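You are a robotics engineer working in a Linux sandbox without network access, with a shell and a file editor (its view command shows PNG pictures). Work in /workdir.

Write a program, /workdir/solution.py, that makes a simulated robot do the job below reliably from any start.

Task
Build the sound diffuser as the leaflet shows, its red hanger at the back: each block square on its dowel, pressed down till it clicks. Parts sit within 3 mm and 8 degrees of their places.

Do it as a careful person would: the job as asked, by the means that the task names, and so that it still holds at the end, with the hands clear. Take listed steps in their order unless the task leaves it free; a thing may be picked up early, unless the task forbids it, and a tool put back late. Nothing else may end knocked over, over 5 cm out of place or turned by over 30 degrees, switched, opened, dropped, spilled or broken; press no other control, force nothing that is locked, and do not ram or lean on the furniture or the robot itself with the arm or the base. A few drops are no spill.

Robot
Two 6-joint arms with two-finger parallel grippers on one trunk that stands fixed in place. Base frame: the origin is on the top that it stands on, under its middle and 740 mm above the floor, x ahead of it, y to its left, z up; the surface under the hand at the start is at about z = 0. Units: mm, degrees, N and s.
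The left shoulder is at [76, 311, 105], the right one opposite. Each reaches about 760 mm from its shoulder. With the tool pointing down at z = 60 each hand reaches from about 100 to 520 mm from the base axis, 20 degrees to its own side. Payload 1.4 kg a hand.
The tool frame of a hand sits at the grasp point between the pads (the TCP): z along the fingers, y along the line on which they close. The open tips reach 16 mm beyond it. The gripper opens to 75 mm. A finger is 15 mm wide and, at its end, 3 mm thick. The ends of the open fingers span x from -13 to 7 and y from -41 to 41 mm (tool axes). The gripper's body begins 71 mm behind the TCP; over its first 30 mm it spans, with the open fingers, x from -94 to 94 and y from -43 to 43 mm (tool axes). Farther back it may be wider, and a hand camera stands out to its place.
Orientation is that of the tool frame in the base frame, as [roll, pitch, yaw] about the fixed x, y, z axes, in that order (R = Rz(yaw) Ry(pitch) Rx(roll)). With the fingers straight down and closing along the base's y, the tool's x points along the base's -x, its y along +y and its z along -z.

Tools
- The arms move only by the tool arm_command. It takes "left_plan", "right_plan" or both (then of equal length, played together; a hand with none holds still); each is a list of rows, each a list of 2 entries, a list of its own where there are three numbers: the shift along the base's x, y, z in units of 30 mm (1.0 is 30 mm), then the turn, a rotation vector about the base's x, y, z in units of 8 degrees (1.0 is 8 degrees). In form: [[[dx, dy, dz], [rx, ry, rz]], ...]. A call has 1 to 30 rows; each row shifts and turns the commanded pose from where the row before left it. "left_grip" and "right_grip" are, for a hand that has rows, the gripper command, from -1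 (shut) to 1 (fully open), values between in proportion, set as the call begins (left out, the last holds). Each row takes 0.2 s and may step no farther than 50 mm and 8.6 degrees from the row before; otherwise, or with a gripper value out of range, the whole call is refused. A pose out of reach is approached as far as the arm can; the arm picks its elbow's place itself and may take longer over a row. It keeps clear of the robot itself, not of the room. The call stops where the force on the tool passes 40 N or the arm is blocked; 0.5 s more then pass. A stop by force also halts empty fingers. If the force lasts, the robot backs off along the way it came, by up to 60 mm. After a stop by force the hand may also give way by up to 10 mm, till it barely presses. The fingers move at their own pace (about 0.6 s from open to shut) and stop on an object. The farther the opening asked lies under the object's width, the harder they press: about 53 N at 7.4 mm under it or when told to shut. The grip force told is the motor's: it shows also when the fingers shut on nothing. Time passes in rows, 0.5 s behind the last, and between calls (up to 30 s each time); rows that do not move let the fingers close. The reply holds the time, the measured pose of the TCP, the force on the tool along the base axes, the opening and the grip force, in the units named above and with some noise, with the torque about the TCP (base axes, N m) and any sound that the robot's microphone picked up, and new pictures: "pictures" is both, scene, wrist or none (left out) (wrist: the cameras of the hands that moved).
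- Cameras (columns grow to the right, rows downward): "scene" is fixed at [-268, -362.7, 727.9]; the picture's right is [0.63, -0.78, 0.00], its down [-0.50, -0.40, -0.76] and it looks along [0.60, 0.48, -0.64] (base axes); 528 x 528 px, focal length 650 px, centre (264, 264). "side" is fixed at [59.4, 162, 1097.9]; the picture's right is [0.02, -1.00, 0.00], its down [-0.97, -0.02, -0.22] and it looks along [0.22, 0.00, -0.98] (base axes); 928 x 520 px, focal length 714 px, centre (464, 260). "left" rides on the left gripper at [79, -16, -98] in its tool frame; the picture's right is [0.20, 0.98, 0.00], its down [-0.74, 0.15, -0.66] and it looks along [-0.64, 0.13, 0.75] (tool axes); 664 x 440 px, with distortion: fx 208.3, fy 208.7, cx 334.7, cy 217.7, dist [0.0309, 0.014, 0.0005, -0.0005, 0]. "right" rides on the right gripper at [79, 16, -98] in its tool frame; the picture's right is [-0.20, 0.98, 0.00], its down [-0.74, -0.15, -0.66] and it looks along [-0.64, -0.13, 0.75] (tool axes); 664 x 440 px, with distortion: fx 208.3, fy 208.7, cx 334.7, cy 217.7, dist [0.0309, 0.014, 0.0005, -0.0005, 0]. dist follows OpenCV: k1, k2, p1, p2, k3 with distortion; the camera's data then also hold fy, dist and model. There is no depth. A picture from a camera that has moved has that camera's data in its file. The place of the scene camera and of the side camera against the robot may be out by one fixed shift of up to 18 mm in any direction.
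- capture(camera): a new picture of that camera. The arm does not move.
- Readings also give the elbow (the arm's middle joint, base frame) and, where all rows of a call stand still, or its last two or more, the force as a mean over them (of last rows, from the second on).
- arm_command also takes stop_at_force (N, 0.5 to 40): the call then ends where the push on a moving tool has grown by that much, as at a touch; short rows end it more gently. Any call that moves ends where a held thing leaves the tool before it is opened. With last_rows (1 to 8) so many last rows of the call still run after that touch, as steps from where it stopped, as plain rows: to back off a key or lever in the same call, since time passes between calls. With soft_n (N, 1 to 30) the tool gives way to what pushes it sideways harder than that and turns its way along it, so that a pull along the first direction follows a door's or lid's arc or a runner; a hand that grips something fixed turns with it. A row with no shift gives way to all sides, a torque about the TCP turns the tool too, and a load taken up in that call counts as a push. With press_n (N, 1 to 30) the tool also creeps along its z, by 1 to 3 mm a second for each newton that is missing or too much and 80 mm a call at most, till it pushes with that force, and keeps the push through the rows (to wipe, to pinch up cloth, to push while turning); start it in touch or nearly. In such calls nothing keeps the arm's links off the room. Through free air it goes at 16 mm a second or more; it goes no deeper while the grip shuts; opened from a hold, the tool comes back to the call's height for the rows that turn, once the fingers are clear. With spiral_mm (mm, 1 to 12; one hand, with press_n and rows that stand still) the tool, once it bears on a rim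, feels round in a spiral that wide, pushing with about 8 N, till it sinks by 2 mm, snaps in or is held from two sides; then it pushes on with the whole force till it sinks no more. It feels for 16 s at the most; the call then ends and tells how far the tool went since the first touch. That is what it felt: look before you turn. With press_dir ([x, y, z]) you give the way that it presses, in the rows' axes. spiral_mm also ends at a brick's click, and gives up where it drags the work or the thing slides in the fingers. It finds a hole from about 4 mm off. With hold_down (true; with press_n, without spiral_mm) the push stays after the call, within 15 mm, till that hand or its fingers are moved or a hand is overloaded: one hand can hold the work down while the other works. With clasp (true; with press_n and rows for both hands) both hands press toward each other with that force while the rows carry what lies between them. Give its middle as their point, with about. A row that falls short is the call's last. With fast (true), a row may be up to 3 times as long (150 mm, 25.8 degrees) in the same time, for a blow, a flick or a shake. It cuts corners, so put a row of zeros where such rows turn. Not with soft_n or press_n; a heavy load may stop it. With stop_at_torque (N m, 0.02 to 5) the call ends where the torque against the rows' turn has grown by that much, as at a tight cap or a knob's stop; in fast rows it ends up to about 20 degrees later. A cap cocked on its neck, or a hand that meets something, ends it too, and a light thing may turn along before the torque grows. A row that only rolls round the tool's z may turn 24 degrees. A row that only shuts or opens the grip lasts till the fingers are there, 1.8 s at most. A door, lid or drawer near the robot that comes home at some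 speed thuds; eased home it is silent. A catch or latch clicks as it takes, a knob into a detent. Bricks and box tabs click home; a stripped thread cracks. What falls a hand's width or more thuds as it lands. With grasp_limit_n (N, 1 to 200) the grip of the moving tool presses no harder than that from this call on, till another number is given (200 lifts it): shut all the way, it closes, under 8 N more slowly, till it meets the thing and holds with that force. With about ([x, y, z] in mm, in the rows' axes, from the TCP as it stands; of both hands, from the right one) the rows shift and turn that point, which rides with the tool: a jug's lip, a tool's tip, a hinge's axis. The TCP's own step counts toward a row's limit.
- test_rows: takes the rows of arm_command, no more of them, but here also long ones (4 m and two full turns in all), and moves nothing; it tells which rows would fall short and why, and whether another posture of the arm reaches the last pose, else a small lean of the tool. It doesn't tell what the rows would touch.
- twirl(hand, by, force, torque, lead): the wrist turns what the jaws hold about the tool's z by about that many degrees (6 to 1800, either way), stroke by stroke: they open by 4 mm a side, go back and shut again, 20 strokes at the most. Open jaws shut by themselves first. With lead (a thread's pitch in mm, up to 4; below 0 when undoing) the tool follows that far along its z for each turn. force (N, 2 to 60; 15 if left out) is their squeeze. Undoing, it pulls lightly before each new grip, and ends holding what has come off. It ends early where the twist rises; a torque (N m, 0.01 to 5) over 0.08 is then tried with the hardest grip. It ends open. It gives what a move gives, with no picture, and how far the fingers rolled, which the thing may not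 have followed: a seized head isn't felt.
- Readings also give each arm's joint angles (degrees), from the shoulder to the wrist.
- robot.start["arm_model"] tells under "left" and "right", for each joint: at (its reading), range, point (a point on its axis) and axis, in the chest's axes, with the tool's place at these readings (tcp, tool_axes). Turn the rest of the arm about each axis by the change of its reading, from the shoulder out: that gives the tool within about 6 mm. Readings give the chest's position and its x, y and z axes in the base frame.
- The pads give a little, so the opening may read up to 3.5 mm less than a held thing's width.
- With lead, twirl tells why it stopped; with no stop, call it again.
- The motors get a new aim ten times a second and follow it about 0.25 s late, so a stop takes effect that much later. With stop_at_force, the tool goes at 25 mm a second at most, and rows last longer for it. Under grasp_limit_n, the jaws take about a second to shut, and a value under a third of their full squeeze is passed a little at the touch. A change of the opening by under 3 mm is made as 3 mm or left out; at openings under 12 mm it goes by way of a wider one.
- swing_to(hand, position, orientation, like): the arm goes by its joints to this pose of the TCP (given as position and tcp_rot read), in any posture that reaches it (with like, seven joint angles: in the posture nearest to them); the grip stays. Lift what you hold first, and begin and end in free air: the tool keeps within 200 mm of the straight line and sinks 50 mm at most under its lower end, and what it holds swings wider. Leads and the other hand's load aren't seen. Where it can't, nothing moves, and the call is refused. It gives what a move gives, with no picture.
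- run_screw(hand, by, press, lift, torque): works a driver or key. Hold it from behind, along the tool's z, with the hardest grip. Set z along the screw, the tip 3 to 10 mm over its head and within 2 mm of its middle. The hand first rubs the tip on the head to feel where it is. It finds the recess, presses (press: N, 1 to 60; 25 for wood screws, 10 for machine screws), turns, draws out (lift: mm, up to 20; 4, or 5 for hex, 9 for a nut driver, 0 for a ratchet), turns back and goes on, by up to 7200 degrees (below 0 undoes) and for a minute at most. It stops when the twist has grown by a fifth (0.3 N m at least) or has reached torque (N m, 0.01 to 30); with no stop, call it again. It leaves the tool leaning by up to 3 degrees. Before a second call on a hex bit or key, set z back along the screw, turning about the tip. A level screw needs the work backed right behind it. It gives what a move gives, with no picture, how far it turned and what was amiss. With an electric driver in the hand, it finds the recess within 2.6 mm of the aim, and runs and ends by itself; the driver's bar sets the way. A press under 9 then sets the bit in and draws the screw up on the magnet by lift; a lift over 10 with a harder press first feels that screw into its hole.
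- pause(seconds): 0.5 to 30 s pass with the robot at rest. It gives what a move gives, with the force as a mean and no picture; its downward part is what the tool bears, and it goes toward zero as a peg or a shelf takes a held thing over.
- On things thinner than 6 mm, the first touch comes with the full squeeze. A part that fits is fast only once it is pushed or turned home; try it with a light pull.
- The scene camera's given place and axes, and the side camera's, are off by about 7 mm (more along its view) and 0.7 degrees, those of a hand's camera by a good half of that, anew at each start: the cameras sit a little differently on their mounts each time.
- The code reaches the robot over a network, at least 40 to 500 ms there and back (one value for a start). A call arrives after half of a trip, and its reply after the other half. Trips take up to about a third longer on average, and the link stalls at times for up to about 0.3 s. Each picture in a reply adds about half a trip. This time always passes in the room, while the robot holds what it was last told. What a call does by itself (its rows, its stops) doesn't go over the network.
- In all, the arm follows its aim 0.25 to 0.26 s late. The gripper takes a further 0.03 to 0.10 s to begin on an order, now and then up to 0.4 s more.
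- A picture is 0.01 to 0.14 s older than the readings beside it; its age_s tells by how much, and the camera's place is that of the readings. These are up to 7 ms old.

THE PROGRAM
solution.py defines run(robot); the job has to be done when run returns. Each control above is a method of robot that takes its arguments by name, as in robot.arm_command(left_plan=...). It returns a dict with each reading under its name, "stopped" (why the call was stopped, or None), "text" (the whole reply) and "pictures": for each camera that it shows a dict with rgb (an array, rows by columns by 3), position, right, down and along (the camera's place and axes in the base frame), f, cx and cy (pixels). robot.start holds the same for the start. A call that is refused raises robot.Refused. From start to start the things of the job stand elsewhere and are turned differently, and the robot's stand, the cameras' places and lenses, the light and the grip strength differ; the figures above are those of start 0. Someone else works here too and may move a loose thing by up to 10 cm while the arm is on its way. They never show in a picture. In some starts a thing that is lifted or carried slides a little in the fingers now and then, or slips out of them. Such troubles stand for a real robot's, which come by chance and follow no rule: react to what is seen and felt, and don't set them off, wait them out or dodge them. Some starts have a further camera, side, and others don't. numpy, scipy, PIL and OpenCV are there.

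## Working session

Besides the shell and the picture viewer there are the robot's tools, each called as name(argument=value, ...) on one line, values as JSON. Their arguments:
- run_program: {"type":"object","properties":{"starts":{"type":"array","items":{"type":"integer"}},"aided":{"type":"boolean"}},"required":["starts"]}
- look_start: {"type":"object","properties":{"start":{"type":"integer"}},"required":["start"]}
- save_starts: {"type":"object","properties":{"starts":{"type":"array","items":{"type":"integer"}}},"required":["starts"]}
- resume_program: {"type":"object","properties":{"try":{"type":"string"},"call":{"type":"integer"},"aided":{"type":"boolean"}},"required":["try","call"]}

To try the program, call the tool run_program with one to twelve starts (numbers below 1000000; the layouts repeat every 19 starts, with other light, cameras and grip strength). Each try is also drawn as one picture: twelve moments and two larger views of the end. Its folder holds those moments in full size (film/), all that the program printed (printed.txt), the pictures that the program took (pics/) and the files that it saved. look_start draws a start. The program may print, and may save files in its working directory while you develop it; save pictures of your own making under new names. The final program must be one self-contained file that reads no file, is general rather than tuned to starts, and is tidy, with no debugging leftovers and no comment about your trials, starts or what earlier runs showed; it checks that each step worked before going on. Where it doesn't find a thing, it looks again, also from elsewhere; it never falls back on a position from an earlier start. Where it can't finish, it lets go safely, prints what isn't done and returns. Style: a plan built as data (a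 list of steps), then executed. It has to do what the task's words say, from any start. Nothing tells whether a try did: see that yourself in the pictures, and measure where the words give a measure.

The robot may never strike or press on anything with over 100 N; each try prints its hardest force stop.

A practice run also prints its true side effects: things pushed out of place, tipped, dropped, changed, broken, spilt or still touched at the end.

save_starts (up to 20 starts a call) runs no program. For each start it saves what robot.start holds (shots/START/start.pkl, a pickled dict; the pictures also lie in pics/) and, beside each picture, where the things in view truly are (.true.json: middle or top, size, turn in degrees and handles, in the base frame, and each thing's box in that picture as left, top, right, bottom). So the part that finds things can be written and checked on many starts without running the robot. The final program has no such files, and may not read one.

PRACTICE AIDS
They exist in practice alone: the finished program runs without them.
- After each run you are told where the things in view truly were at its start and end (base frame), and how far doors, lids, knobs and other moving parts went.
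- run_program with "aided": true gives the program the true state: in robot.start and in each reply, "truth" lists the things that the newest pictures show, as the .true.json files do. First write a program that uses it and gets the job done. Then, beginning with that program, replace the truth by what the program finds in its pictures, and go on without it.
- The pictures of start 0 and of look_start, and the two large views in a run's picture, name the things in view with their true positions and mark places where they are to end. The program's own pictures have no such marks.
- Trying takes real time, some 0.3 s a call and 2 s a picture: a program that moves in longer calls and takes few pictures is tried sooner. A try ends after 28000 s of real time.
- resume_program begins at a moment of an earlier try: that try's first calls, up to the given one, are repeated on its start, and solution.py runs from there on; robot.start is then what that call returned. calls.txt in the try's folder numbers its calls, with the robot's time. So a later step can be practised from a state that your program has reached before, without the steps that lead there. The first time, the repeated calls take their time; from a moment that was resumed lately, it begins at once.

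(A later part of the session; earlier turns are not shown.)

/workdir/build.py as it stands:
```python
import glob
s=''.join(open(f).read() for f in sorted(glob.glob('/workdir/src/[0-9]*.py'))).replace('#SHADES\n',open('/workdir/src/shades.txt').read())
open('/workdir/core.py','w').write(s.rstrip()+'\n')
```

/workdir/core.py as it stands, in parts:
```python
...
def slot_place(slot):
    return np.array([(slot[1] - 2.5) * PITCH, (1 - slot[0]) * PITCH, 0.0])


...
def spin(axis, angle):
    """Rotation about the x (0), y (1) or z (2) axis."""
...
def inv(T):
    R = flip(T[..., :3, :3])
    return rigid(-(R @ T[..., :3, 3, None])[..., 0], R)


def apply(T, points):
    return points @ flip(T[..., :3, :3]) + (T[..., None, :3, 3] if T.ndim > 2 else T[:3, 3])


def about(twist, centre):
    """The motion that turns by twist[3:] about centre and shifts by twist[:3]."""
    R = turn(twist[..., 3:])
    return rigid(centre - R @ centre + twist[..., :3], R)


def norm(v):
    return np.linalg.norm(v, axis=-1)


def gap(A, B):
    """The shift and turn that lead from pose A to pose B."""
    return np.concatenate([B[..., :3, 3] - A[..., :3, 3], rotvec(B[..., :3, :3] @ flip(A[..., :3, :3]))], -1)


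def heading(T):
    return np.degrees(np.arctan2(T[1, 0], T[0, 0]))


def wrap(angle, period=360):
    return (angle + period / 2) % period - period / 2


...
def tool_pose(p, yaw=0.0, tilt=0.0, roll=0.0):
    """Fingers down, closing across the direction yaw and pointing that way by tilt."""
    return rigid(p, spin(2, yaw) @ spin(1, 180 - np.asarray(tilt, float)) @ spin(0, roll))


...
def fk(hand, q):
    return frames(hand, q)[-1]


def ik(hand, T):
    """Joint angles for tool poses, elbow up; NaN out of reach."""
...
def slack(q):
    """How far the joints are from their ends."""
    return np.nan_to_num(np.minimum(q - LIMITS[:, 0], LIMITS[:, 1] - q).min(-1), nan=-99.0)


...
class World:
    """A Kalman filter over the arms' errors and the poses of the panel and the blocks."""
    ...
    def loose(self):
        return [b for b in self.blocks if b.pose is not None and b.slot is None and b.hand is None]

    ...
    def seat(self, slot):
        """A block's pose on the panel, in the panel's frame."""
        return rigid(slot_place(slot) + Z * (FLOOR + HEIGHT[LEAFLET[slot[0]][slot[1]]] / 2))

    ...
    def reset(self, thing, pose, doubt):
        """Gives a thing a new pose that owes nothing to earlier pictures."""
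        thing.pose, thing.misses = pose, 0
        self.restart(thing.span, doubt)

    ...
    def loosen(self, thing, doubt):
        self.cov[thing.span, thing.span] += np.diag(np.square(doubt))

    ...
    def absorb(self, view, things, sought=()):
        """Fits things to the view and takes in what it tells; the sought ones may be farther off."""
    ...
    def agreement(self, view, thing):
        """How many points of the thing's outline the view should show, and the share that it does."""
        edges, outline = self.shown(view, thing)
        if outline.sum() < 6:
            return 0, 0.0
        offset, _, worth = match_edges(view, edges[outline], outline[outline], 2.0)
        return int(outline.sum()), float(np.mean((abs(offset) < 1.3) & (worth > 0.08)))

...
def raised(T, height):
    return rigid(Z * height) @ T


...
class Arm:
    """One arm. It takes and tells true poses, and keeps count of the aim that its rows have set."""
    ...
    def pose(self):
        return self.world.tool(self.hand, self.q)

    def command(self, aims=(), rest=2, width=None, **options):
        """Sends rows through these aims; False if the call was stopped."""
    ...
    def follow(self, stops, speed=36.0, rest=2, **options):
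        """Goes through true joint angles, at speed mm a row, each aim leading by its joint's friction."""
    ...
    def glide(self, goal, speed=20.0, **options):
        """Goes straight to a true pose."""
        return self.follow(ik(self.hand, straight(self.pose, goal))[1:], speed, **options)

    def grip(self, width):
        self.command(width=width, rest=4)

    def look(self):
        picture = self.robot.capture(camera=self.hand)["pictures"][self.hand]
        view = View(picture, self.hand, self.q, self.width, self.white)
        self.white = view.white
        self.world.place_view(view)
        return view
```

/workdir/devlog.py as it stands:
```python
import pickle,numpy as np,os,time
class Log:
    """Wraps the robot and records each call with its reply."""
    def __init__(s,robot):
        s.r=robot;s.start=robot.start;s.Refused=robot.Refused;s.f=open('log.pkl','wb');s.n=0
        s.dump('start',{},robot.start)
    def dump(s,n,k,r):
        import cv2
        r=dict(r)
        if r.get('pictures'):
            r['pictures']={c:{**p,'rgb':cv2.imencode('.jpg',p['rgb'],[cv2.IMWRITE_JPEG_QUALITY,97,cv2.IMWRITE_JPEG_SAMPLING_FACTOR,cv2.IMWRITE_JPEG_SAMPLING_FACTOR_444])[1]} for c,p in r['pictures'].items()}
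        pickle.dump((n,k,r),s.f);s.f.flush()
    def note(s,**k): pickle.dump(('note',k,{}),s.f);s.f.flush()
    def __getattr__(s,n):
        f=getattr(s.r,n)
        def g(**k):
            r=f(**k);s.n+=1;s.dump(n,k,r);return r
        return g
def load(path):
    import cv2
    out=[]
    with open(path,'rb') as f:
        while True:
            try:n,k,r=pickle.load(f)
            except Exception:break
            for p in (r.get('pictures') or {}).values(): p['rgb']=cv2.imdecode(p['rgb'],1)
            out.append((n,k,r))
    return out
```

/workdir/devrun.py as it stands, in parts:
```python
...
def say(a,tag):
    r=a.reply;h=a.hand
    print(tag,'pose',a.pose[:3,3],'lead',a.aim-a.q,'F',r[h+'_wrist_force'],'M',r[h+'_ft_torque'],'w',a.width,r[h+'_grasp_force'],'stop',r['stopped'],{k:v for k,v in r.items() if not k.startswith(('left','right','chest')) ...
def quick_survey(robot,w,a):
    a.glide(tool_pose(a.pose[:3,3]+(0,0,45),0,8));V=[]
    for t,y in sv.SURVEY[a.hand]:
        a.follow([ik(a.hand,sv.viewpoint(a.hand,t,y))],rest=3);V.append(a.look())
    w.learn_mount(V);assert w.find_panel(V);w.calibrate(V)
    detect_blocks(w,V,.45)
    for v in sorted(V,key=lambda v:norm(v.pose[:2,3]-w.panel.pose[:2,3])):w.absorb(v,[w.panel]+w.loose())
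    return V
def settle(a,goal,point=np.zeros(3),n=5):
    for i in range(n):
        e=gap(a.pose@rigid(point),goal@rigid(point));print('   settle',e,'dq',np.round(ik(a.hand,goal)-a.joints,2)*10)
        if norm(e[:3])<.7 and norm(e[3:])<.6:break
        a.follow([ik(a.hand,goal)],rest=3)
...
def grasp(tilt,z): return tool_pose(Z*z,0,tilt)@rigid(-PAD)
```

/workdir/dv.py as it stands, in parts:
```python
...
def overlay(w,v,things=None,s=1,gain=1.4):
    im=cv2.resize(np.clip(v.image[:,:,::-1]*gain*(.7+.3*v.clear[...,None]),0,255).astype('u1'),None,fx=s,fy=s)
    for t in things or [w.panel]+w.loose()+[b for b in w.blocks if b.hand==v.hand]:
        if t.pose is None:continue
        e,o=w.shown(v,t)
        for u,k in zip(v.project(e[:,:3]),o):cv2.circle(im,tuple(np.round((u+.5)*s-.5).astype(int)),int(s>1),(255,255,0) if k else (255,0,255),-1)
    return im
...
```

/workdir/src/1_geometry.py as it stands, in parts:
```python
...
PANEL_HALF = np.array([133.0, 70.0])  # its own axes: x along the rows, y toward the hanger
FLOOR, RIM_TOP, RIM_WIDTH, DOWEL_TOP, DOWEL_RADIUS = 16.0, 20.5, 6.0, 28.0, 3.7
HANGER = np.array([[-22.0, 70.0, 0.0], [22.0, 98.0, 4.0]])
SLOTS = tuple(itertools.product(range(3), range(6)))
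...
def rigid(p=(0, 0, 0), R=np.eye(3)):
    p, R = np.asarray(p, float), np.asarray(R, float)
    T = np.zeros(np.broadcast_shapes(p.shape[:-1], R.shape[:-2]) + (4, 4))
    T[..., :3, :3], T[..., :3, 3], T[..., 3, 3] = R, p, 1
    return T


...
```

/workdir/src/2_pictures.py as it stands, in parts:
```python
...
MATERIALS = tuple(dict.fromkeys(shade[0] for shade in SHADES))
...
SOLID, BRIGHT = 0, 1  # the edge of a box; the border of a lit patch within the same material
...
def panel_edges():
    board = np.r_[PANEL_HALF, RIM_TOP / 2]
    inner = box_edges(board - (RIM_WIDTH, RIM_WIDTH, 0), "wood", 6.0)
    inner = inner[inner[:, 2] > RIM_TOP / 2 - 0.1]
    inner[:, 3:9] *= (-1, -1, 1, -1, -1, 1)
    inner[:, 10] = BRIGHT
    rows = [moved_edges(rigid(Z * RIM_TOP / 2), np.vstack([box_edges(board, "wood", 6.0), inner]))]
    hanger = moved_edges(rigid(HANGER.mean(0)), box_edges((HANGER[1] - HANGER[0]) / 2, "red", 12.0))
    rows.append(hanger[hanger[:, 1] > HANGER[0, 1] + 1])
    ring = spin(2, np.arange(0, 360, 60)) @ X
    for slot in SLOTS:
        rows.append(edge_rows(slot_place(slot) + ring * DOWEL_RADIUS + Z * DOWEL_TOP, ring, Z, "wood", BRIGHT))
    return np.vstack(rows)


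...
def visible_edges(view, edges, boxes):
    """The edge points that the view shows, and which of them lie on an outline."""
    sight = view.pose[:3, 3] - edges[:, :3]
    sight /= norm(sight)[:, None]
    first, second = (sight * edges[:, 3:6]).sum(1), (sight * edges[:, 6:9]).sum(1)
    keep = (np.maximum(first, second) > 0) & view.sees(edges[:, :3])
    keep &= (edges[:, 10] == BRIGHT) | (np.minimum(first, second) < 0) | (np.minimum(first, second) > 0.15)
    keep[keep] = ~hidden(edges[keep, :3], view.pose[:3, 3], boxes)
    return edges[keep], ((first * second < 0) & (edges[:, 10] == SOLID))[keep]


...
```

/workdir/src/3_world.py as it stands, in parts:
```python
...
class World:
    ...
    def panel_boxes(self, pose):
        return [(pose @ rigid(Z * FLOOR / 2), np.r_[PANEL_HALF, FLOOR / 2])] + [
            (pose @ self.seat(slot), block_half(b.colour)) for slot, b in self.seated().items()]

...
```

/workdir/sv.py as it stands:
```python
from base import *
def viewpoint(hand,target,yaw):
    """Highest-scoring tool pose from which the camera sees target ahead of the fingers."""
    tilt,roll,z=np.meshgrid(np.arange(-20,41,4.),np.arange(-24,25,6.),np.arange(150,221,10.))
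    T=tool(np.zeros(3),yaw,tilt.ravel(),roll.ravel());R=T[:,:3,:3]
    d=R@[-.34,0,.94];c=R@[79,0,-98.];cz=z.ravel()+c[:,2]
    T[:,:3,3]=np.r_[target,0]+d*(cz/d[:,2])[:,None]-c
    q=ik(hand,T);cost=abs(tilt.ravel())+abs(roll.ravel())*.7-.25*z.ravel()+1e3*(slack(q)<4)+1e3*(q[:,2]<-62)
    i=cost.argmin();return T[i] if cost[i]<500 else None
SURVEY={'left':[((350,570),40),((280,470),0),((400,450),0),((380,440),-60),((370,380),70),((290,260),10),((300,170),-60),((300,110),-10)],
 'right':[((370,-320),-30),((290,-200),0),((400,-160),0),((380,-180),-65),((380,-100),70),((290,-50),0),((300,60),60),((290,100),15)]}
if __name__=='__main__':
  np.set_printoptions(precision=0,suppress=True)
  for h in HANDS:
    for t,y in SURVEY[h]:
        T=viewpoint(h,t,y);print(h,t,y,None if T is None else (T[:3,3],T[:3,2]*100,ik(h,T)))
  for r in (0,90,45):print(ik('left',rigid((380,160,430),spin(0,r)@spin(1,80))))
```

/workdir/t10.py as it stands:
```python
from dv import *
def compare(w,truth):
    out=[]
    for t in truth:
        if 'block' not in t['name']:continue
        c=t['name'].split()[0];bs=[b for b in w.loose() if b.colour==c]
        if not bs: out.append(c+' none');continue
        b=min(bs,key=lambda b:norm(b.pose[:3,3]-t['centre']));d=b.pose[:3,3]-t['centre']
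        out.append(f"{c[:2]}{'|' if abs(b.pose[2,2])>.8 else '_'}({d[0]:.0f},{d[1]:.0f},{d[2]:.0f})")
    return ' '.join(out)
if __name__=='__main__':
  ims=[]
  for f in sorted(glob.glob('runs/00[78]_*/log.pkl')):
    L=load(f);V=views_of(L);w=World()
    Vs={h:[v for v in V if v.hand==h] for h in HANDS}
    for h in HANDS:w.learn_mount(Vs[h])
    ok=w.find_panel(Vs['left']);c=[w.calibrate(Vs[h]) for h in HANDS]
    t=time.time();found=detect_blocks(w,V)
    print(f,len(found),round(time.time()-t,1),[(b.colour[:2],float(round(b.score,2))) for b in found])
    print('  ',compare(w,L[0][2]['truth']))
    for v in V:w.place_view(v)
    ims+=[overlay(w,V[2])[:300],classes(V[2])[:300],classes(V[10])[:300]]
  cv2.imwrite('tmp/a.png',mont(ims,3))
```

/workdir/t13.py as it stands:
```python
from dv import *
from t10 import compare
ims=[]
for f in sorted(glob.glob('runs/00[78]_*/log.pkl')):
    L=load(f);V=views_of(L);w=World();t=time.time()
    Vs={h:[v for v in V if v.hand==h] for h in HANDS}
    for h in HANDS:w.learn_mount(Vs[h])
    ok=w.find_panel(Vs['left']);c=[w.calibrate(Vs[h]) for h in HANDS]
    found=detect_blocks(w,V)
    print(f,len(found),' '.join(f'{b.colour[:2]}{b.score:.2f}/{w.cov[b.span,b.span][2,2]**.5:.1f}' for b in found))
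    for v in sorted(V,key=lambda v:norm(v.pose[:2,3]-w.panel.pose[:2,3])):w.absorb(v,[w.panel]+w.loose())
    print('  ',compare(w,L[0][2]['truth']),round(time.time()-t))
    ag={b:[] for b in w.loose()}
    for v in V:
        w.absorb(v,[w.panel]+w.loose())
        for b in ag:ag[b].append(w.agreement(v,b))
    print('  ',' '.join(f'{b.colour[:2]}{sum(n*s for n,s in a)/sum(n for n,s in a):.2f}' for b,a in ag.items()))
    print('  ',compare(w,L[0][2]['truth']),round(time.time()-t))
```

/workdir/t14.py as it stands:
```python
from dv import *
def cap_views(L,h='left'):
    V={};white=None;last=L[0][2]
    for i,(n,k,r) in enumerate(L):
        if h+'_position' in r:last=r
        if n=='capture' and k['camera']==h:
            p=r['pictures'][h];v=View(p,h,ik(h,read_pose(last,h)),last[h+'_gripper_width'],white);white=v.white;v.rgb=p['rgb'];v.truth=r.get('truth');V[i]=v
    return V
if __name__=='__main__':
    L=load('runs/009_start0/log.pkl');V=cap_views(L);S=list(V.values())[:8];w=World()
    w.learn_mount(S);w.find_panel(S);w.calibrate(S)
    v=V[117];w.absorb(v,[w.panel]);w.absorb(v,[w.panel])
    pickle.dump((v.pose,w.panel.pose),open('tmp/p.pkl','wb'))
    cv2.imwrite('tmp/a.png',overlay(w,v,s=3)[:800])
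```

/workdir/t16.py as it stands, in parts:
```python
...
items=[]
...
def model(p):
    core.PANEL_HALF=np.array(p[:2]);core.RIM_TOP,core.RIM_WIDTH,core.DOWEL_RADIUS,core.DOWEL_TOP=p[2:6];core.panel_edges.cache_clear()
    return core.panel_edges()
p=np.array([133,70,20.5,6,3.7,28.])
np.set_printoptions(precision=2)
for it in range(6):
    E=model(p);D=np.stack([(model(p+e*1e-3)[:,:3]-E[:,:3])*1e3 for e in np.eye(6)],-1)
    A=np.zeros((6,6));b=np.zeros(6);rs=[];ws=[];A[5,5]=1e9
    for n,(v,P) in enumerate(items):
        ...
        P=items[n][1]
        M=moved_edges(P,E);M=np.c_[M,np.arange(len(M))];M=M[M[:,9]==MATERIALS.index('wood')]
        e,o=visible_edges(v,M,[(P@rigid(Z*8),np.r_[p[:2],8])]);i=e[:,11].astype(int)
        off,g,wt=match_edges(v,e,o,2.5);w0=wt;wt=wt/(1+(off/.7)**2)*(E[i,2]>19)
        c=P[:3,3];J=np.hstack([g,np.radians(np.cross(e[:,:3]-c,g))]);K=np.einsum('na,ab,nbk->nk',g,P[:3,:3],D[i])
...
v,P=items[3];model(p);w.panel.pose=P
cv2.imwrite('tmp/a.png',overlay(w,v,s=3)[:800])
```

View /workdir/tmp/a.png

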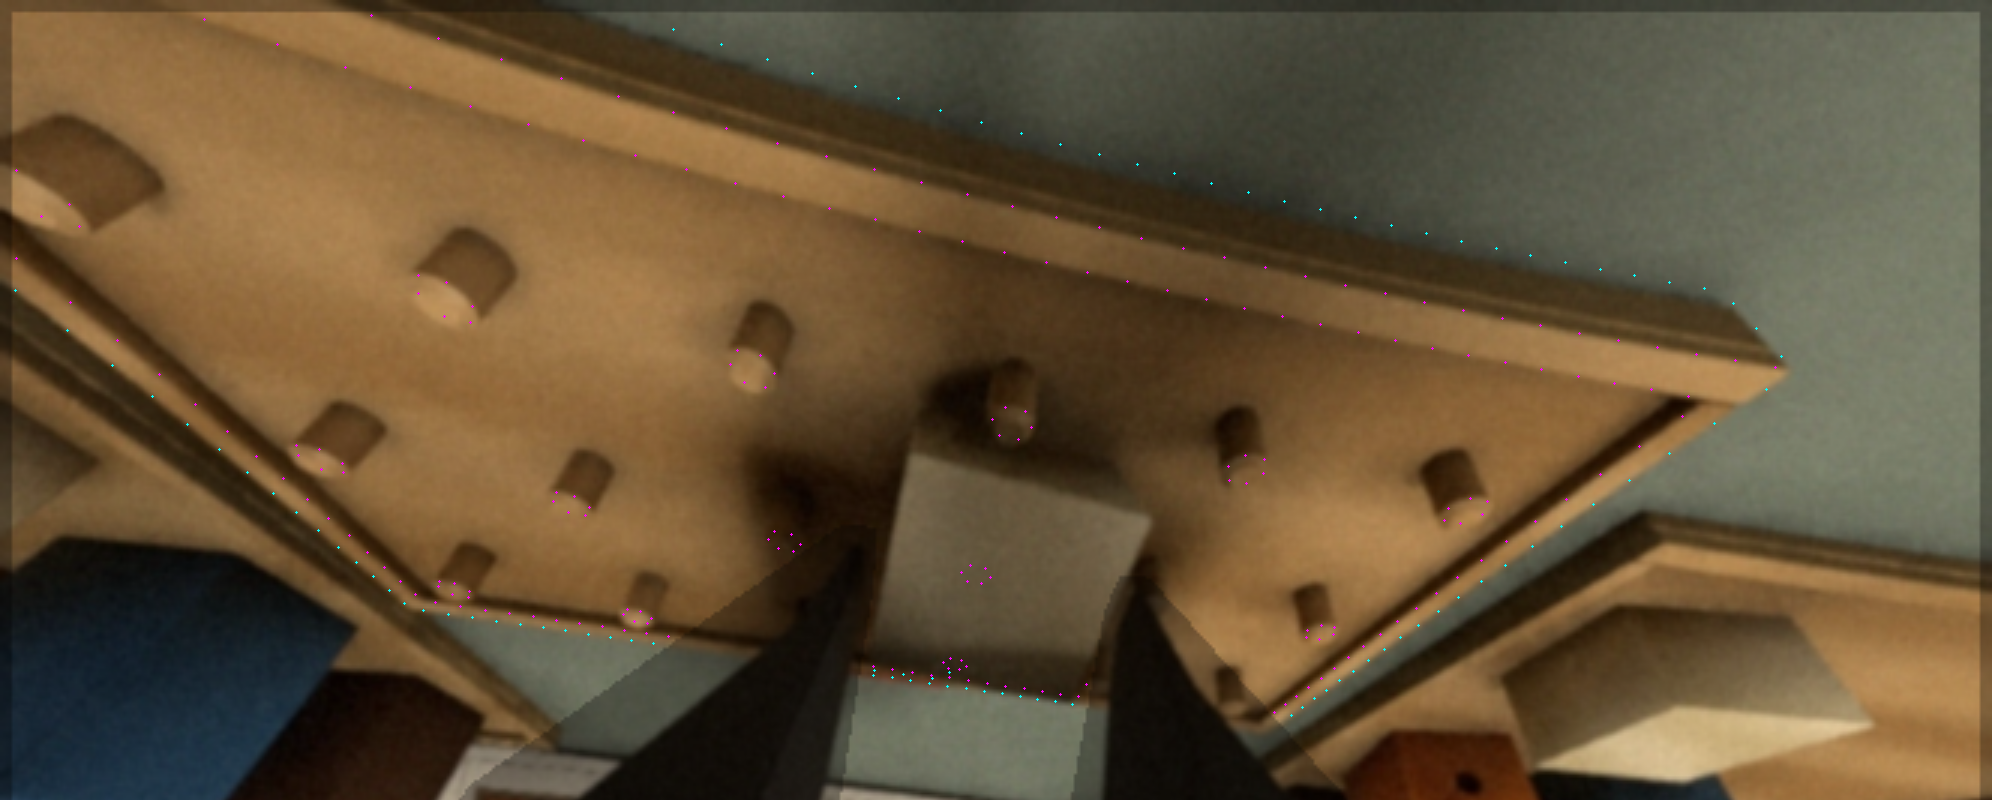

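```bash
cd /workdir && python3 - <<'E'
s=open('src/1_geometry.py').read()
s=s.replace("FLOOR, RIM_TOP, RIM_WIDTH, DOWEL_TOP, DOWEL_RADIUS = 16.0, 20.5, 6.0, 28.0, 3.7","UNDERSIDE, FLOOR, RIM_TOP, DOWEL_TOP = 6.0, 16.0, 20.0, 28.0\nRIM_WIDTH, DOWEL_RADIUS = 6.0, 4.0")
s=s.replace("HANGER = np.array([[-22.0, 70.0, 0.0], [22.0, 98.0, 4.0]])","HANGER = np.array([[-22.0, 70.0, 6.0], [22.0, 98.0, 9.0]])")
open('src/1_geometry.py','w').write(s)
s=open('src/2_pictures.py').read()
s=s.replace("    board = np.r_[PANEL_HALF, RIM_TOP / 2]\n","    board = np.r_[PANEL_HALF, (RIM_TOP - UNDERSIDE) / 2]\n")
s=s.replace("inner[inner[:, 2] > RIM_TOP / 2 - 0.1]","inner[inner[:, 2] > board[2] - 0.1]")
s=s.replace("rigid(Z * RIM_TOP / 2), np.vstack","rigid(Z * (RIM_TOP - board[2])), np.vstack")
s=s.replace("np.arange(0, 360, 60)) @ X","np.arange(0, 360, 36)) @ X")
s=s.replace("    keep &= (edges[:, 10] == BRIGHT) | (np.minimum(first, second) < 0) | (np.minimum(first, second) > 0.15)\n","    outline = (first * second < 0) & (edges[:, 10] == SOLID)\n    keep &= outline | (np.minimum(first, second) > 0.15)\n")
s=s.replace("return edges[keep], ((first * second < 0) & (edges[:, 10] == SOLID))[keep]","return edges[keep], outline[keep]")
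open('src/2_pictures.py','w').write(s)
s=open('src/3_world.py').read()
s=s.replace("(pose @ rigid(Z * FLOOR / 2), np.r_[PANEL_HALF, FLOOR / 2])","(pose @ rigid(Z * (FLOOR + UNDERSIDE) / 2), np.r_[PANEL_HALF, (FLOOR - UNDERSIDE) / 2])")
open('src/3_world.py','w').write(s)
s=open('t16.py').read()
s=s.replace("core.DOWEL_TOP=p[2:6];","core.DOWEL_TOP,core.UNDERSIDE=p[2:7];core.HANGER=np.array([[-p[7],70,p[9]-2],[p[7],p[8],p[9]]]);")
s=s.replace("p=np.array([133,70,20.5,6,3.7,28.])","p=np.array([133,70,20,6,4,28.,6,22,98,9])").replace("np.eye(6)","np.eye(10)").replace("A=np.zeros((6,6));b=np.zeros(6)","A=np.eye(10)*.01;b=np.zeros(10)")
s=s.replace(";M=M[M[:,9]==MATERIALS.index('wood')]","").replace("*(E[i,2]>19)","").replace("(P@rigid(Z*8),np.r_[p[:2],8])","(P@rigid(Z*11),np.r_[p[:2],5])").replace("range(6):","range(12):").replace("E=model(p);D=np.stack([(model(p+e*1e-3)","E=model(p);D=np.stack([(model(p+e*1e-6)").replace("*1e3","*1e6")
s=s.replace("cv2.imwrite('tmp/a.png',overlay(w,v,s=3)[:800])","a=overlay(w,v,s=3)[:800];v,P=items[0];w.panel.pose=P;cv2.imwrite('tmp/a.png',np.vstack([a,overlay(w,v,s=3)[:650]]))")
open('t16.py','w').write(s)
E
python3 t16.py
```

```text
[133.    69.94  20.62   5.81   3.54  28.     5.    21.46  97.53   5.29] 0.25125707418845034 [0.06 0.03 0.07 0.02 0.04 0.   0.17 0.1  0.11 0.36]
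[132.97  69.92  20.48   5.86   3.62  28.     4.91  21.59  97.54   6.75] 0.23018184620187257 [0.06 0.03 0.07 0.02 0.04 0.   0.13 0.08 0.1  0.24]
[132.98  69.94  20.48   5.84   3.63  28.     4.91  21.6   97.58   6.39] 0.2169207781263099 [0.06 0.03 0.07 0.02 0.04 0.   0.13 0.08 0.09 0.2 ]
[132.97  69.93  20.49   5.85   3.63  28.     4.87  21.59  97.58   6.5 ] 0.21545826337426371 [0.06 0.03 0.07 0.02 0.04 0.   0.13 0.08 0.09 0.21]
[132.97  69.93  20.49   5.84   3.62  28.     4.9   21.6   97.58   6.48] 0.215518975845012 [0.06 0.03 0.07 0.02 0.04 0.   0.13 0.08 0.09 0.2 ]
[132.97  69.93  20.49   5.85   3.63  28.     4.89  21.61  97.58   6.48] 0.2165204799791531 [0.06 0.03 0.07 0.02 0.04 0.   0.13 0.08 0.09 0.2 ]
[132.97  69.94  20.49   5.85   3.62  28.     4.9   21.6   97.58   6.49] 0.2155689329701994 [0.06 0.03 0.07 0.02 0.04 0.   0.13 0.08 0.09 0.2 ]
[132.97  69.93  20.49   5.85   3.62  28.     4.91  21.59  97.58   6.49] 0.21640041305310614 [0.06 0.03 0.07 0.02 0.04 0.   0.13 0.08 0.09 0.2 ]
[132.98  69.93  20.49   5.85   3.63  28.     4.9   21.59  97.58   6.49] 0.21574082339259285 [0.06 0.03 0.07 0.02 0.04 0.   0.13 0.08 0.09 0.2 ]
[132.97  69.93  20.48   5.85   3.62  28.     4.9   21.6   97.58   6.46] 0.21609358412310828 [0.06 0.03 0.07 0.02 0.04 0.   0.13 0.08 0.09 0.2 ]
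[132.97  69.93  20.49   5.85   3.62  28.     4.88  21.6   97.58   6.48] 0.21565624897078975 [0.06 0.03 0.07 0.02 0.04 0.   0.13 0.08 0.09 0.2 ]
[132.97  69.93  20.49   5.85   3.63  28.     4.91  21.6   97.58   6.47] 0.21662464194341627 [0.06 0.03 0.07 0.02 0.04 0.   0.13 0.08 0.09 0.2 ]
[]
```

View /workdir/tmp/a.png

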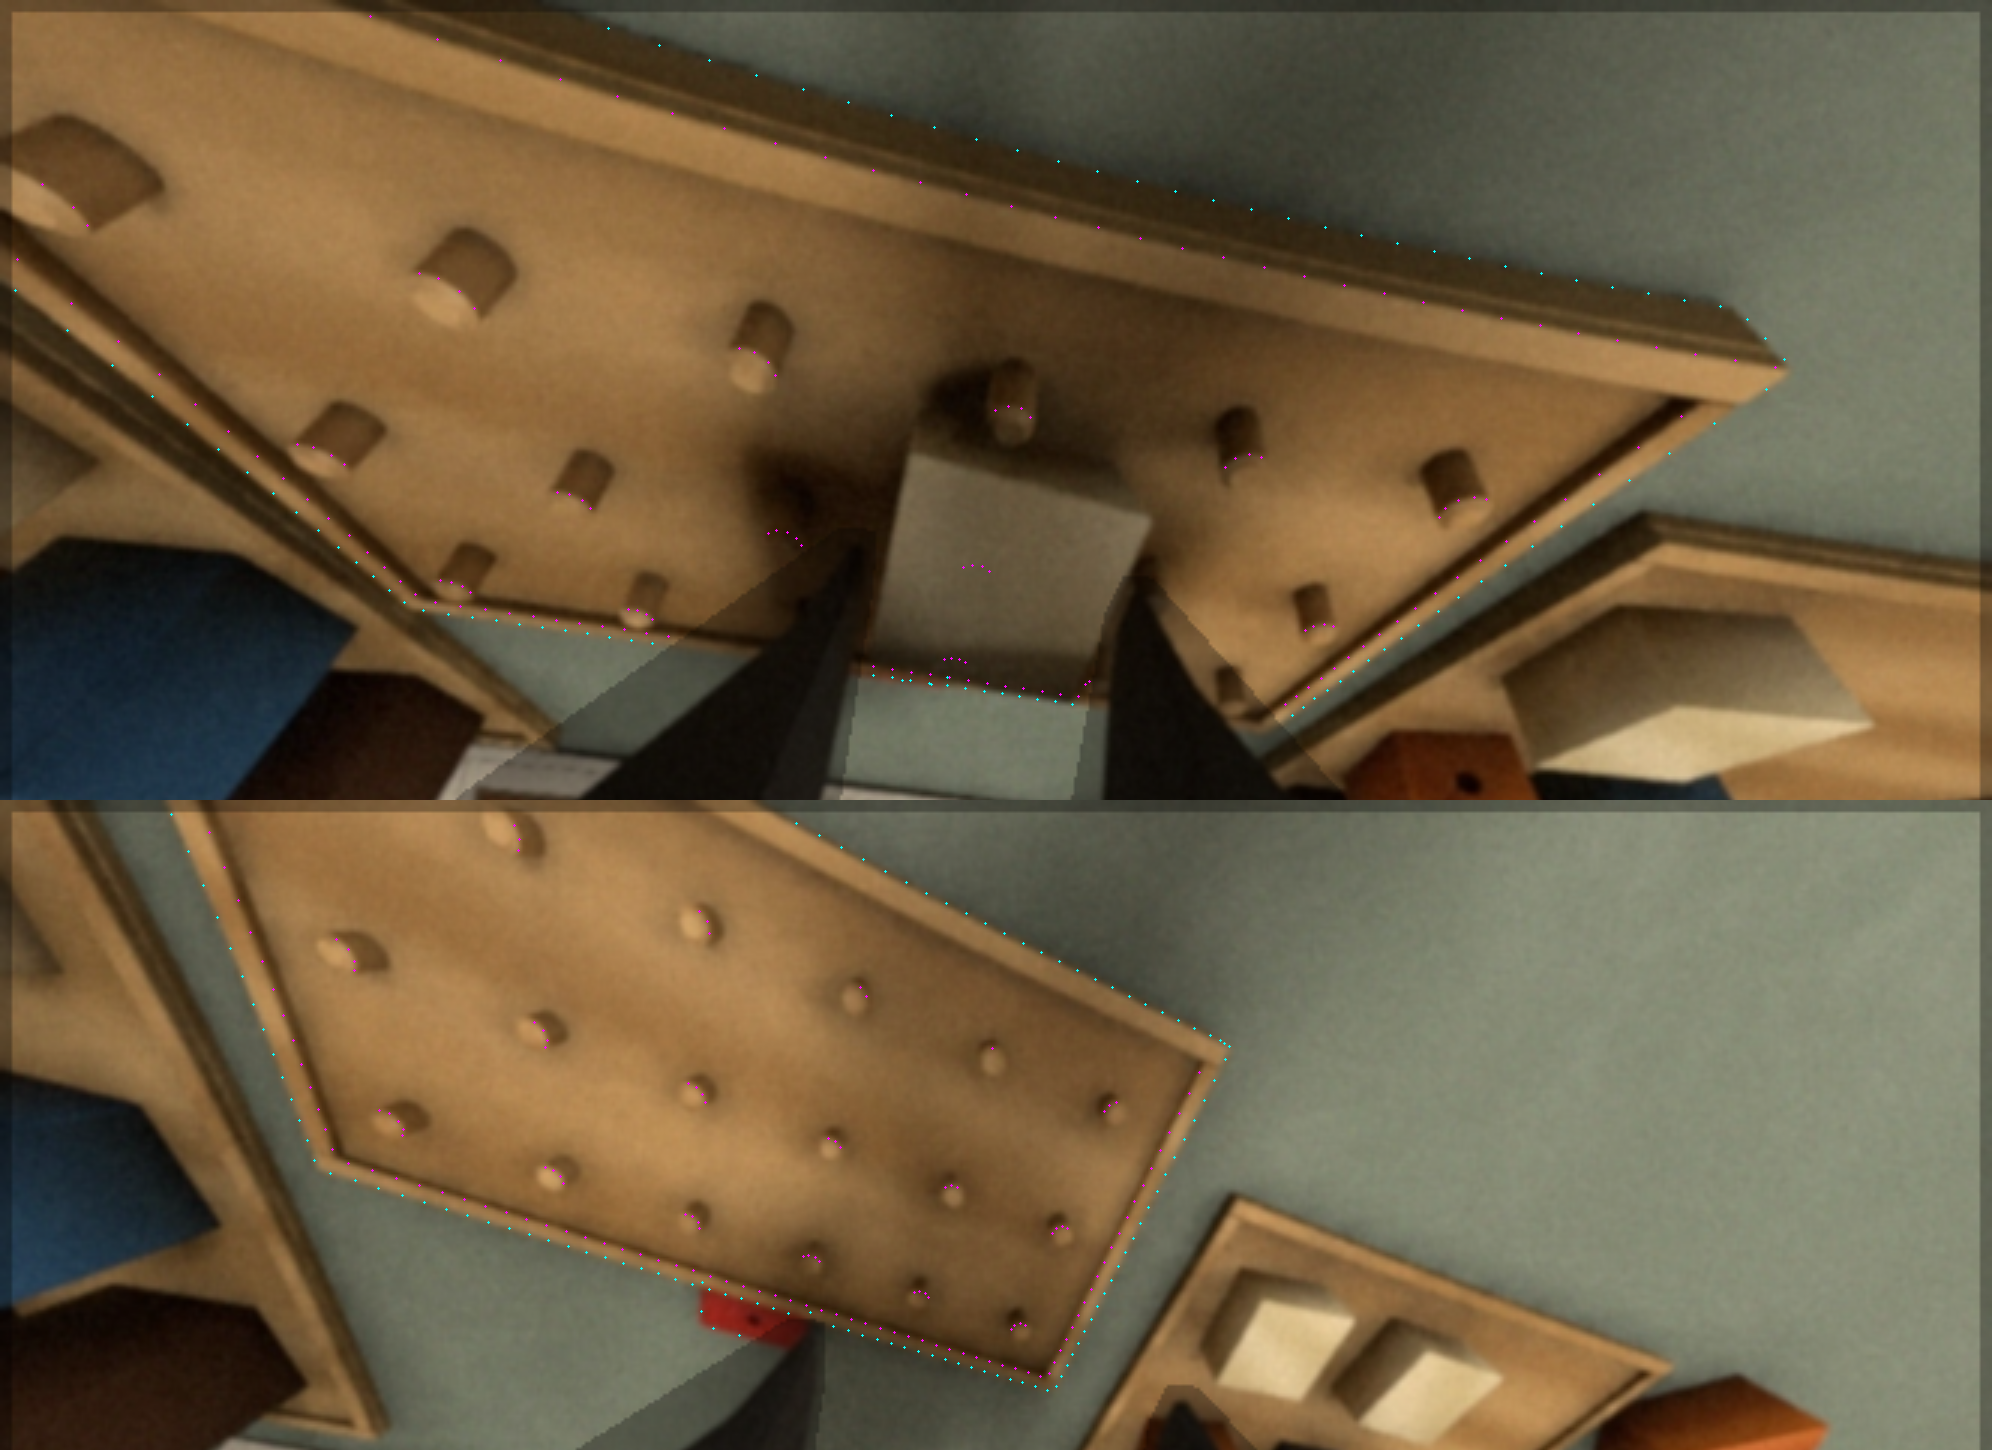

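```bash
cd /workdir && sed -i 's/^UNDERSIDE, FLOOR, RIM_TOP, DOWEL_TOP = .*/UNDERSIDE, FLOOR, RIM_TOP, DOWEL_TOP = 4.4, 16.0, 20.0, 27.6/; s/^RIM_WIDTH, DOWEL_RADIUS = .*/RIM_WIDTH, DOWEL_RADIUS = 5.85, 3.7/; s/^HANGER = .*/HANGER = np.array([[-21.6, 70.0, 4.0], [21.6, 97.6, 6.0]])/' src/1_geometry.py && python3 t13.py | awk 'NR%4==0 || NR%4==3'
```

```text
   bl1.00 cr0.85 br0.99 or0.75 bl0.98 cr0.92 or0.96 br0.97 cr0.92 bl0.81 cr0.87 br0.92 br0.95 cr0.88 bl0.72 or0.88 br0.95 or0.94
   br|(8,-2,-1) br|(-3,-6,0) br|(6,-3,-1) br|(-4,-6,-0) br|(4,-3,0) bl_(-6,-7,-0) bl_(9,1,-2) bl|(-3,-5,1) bl|(6,-2,0) or|(-4,-5,0) or_(4,-3,0) or|(-6,-5,0) or_(7,3,-1) cr|(-4,-3,1) cr|(5,-1,0) 10
   bl0.99 cr0.94 br0.98 or0.99 bl0.89 cr0.94 or0.97 br0.99 cr0.82 bl0.76 cr0.89 br0.96 br0.95 cr0.86 bl0.71 or0.98 br0.96 or0.88
   br|(1,-0,-0) br|(-5,-4,-0) br|(-0,-1,0) br|(-6,-5,0) br|(-2,-2,0) bl|(-6,-6,-0) bl_(2,3,-2) bl|(-6,-4,0) bl|(-1,-1,-0) or_(-7,-5,0) or|(-2,-1,1) or_(-9,-6,0) or_(-1,1,-1) cr|(-7,-2,0) cr|(-2,0,0) 10
   bl0.99 cr0.98 br0.96 or0.96 bl0.81 cr0.91 or0.92 br0.89 cr0.92 bl0.87 cr0.94 br0.97 br0.98 cr0.86 bl0.77 or0.94 br0.96 or0.39
   br_(6,2,-1) br|(4,-2,0) br_(5,-0,-0) br|(3,-2,-0) br|(14,-1,-3) bl|(4,-3,-1) bl_(4,2,-0) bl|(3,-2,1) bl_(4,-0,0) or|(3,-3,0) or|(4,-1,1) or_(3,-4,0) or_(4,4,7) cr|(3,-2,1) cr|(3,-0,1) 10
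   bl0.99 cr0.90 br0.97 or0.97 bl0.85 cr0.87 or0.96 br0.97 cr0.92 bl1.00 cr0.90 br0.92 br0.95 cr0.85 bl0.71 or0.98 br0.95 or0.94
   br_(-20,13,-1) br|(7,13,1) br|(-17,14,-0) br|(11,13,0) br|(-13,13,0) bl_(17,5,0) bl_(-24,14,-2) bl|(7,9,1) bl_(-17,11,-0) or|(11,9,0) or|(-14,10,0) or|(15,9,0) or|(-21,8,-1) cr|(7,6,1) cr|(-18,7,0) 11
   bl0.96 cr0.94 br0.93 or0.97 bl0.82 cr0.93 or0.97 br0.98 cr0.92 bl0.96 cr0.86 br0.97 br0.97 cr0.91 bl0.71 or0.96 br0.93 or0.91
   br_(-9,4,-0) br|(-8,0,-1) br|(-9,3,-0) br|(-8,-0,-1) br|(-9,2,-0) bl_(-7,-1,-1) bl_(-10,4,-0) bl|(-9,1,0) bl|(-9,3,0) or|(-8,-1,0) or|(-9,2,0) or_(-9,-2,0) or|(-10,3,0) cr|(-10,1,0) cr|(-10,3,0) 13
   bl0.91 cr0.92 br0.95 or0.96 bl0.99 cr0.92 or0.96 br0.93 cr0.81 bl0.87 cr0.83 br0.95 br0.94 cr0.90 bl0.72 or0.84 br0.90 or0.87
   br|(-7,12,-1) br|(3,8,0) br_(-6,11,-1) br|(5,8,-0) br|(-5,10,0) bl_(7,7,-1) bl_(-8,13,-2) bl_(2,7,0) bl_(-6,10,-0) or|(5,7,1) or|(-5,9,0) or_(7,3,-0) or_(-10,12,-2) cr|(2,6,1) cr|(-7,8,0) 12
```

```bash
cd /workdir
cat > solution.py <<'E'
import sys
sys.path.insert(0,'/workdir')
from devrun import *
def tr(a,name,near):
    T=[t for t in a.reply.get('truth',[]) if name in t['name']]
    if not T:return None
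    t=min(T,key=lambda t:norm(np.array(t['centre'])-near));return t['centre'],t['yaw'],t['tilt']
def run(robot):
    robot=Log(robot);w=World();a=Arm(robot,w,'left');h='left'
    quick_survey(robot,w,a)
    print('panel',w.panel.pose[:3,3],heading(w.panel.pose))
    turn_by=wrap(-90-heading(w.panel.pose))
    if abs(turn_by)>20:
        P=w.panel.pose
        C=[rigid(R=spin(2,180*k+90))@tool_pose(Z*18,0,12)@rigid((-3,0,-16)) for k in range(2)]
        def path(G):
            P=w.panel.pose;return np.array([about(np.r_[0,0,3,0,0,turn_by*t],P[:3,3])@P@G for t in np.linspace(0,1,20)])
        G=max(C,key=lambda G:slack(ik(h,path(G))).min());print('slack',slack(ik(h,path(G))).min())
        a.follow([ik(h,raised(P@G,130)),ik(h,raised(P@G,45))],rest=3,width=68)
        v=a.look();w.absorb(v,[w.panel]+w.loose());print(w.agreement(v,w.panel))
        settle(a,raised(w.panel.pose@G,20),n=2);a.glide(w.panel.pose@G,10);settle(a,w.panel.pose@G,n=3);say(a,'down');a.grip(0);say(a,'shut');a.look()
        a.follow(ik(h,path(G)),15);say(a,'turned');print(tr(a,'panel',0));a.look()
        w.panel.pose=rigid((a.pose@inv(G))[:3,3]*(1,1,0),spin(2,heading(a.pose@inv(G))));w.loosen(w.panel,[4,4,0,0,0,4])
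        a.glide(raised(a.pose,-3));a.grip(66);a.glide(raised(a.pose,90));print(tr(a,'panel',0))
        v=a.look();w.absorb(v,[w.panel]+w.loose(),[w.panel]);print(w.agreement(v,w.panel),apply(w.panel.pose,Y*14),heading(w.panel.pose))
    creams=sorted([b for b in w.loose() if b.colour=='cream' and b.pose[1,3]>250 and b.pose[2,2]>.9],key=lambda b:b.pose[1,3])
    for b,slot,mode in zip(creams,[(0,1),(1,2)],['spiral','own']):
        def pick_pose():
            C=[b.pose@rigid(R=spin(2,90*k))@grasp(20,5) for k in range(4)]
            return max(C,key=lambda T:T[0,2])
        a.follow([a.joints,ik(h,raised(pick_pose(),110)),ik(h,raised(pick_pose(),45))],rest=3,width=62)
        v=a.look();w.absorb(v,[w.panel]+w.loose());print('agree',w.agreement(v,b),b.pose[:3,3])
        assert w.agreement(v,b)[1]>.6
        settle(a,raised(pick_pose(),30),n=1);a.glide(pick_pose(),12);settle(a,pick_pose(),n=4);say(a,'down')
        a.grip(0);say(a,'shut')
        P=inv(a.pose)@b.pose;print('in hand',P[:3,3]);P[1,3]=0
        b.hand=h;w.reset(b,P,[4,.5,4,.7,6,.7])
        a.glide(raised(a.pose,70));say(a,'lifted')
        def seat_pose():
            S=w.panel.pose@w.seat(slot)
            return max([S@rigid(R=spin(2,90*k))@inv(b.pose) for k in range(4)],key=lambda T:T[0,2])
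        a.follow([ik(h,raised(seat_pose(),70)),ik(h,raised(seat_pose(),42))],rest=3)
        v=a.look();w.absorb(v,[w.panel,b]+w.loose(),[b]);print('agree',w.agreement(v,b),w.agreement(v,w.panel),'in hand',b.pose[:3,3],gap(P,b.pose))
        assert w.agreement(v,b)[1]>.5
        foot=apply(b.pose,-Z*15)
        settle(a,raised(seat_pose(),20),foot,2)
        v=a.look();w.absorb(v,[w.panel,b]+w.loose());print('in hand',gap(P,b.pose));settle(a,raised(seat_pose(),16),foot)
        def off(tag):
            say(a,tag);p=(a.pose@b.pose)[:3,3];print('    off seat',gap(seat_pose()@rigid(foot),a.pose@rigid(foot)),'truth',tr(a,'cream',p),tr(a,'panel',0))
        off('above');print('slot at',apply(w.panel.pose,slot_place(slot)),'panel',apply(w.panel.pose,Y*14))
        for z in (10,6):
            a.follow([ik(h,raised(seat_pose(),z))],8,rest=3);off(f'z{z}')
        a.look()
        if mode=='spiral':
            a.command(rest=3,press_n=25,press_dir=[0,0,-1],spiral_mm=5);off('spiral')
        else:
            for i in range(7):
                ok=a.command([ik(h,raised(fk(h,a.aim),-5))],rest=3);off(f'own{i}')
                if not ok:break
            a.command([a.q],rest=2)
        a.command(rest=3);off('rest');a.look()
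        a.grip(56);off('open')
        goal=raised(a.pose,45);a.glide(goal);off('up');print('  up err',gap(goal,a.pose));a.look()
        b.hand=None;b.slot=slot;b.pose=None
    a.glide(raised(a.pose,40))
E
python3 build.py && python3 -c "import solution" && python3 - <<'E'
s=open('/workdir/devrun.py').read()
s=s.replace("'lead',a.aim-a.q,","").replace("'M',r[h+'_ft_torque'],","").replace("k not in('text','pictures','truth','stopped')","k not in('text','pictures','truth','stopped','clock') and not k.startswith('stopped')").replace("r['stopped'],","(r['stopped'] or '')[28:110],")
open('/workdir/devrun.py','w').write(s)
E
```

```text
(no output)
```

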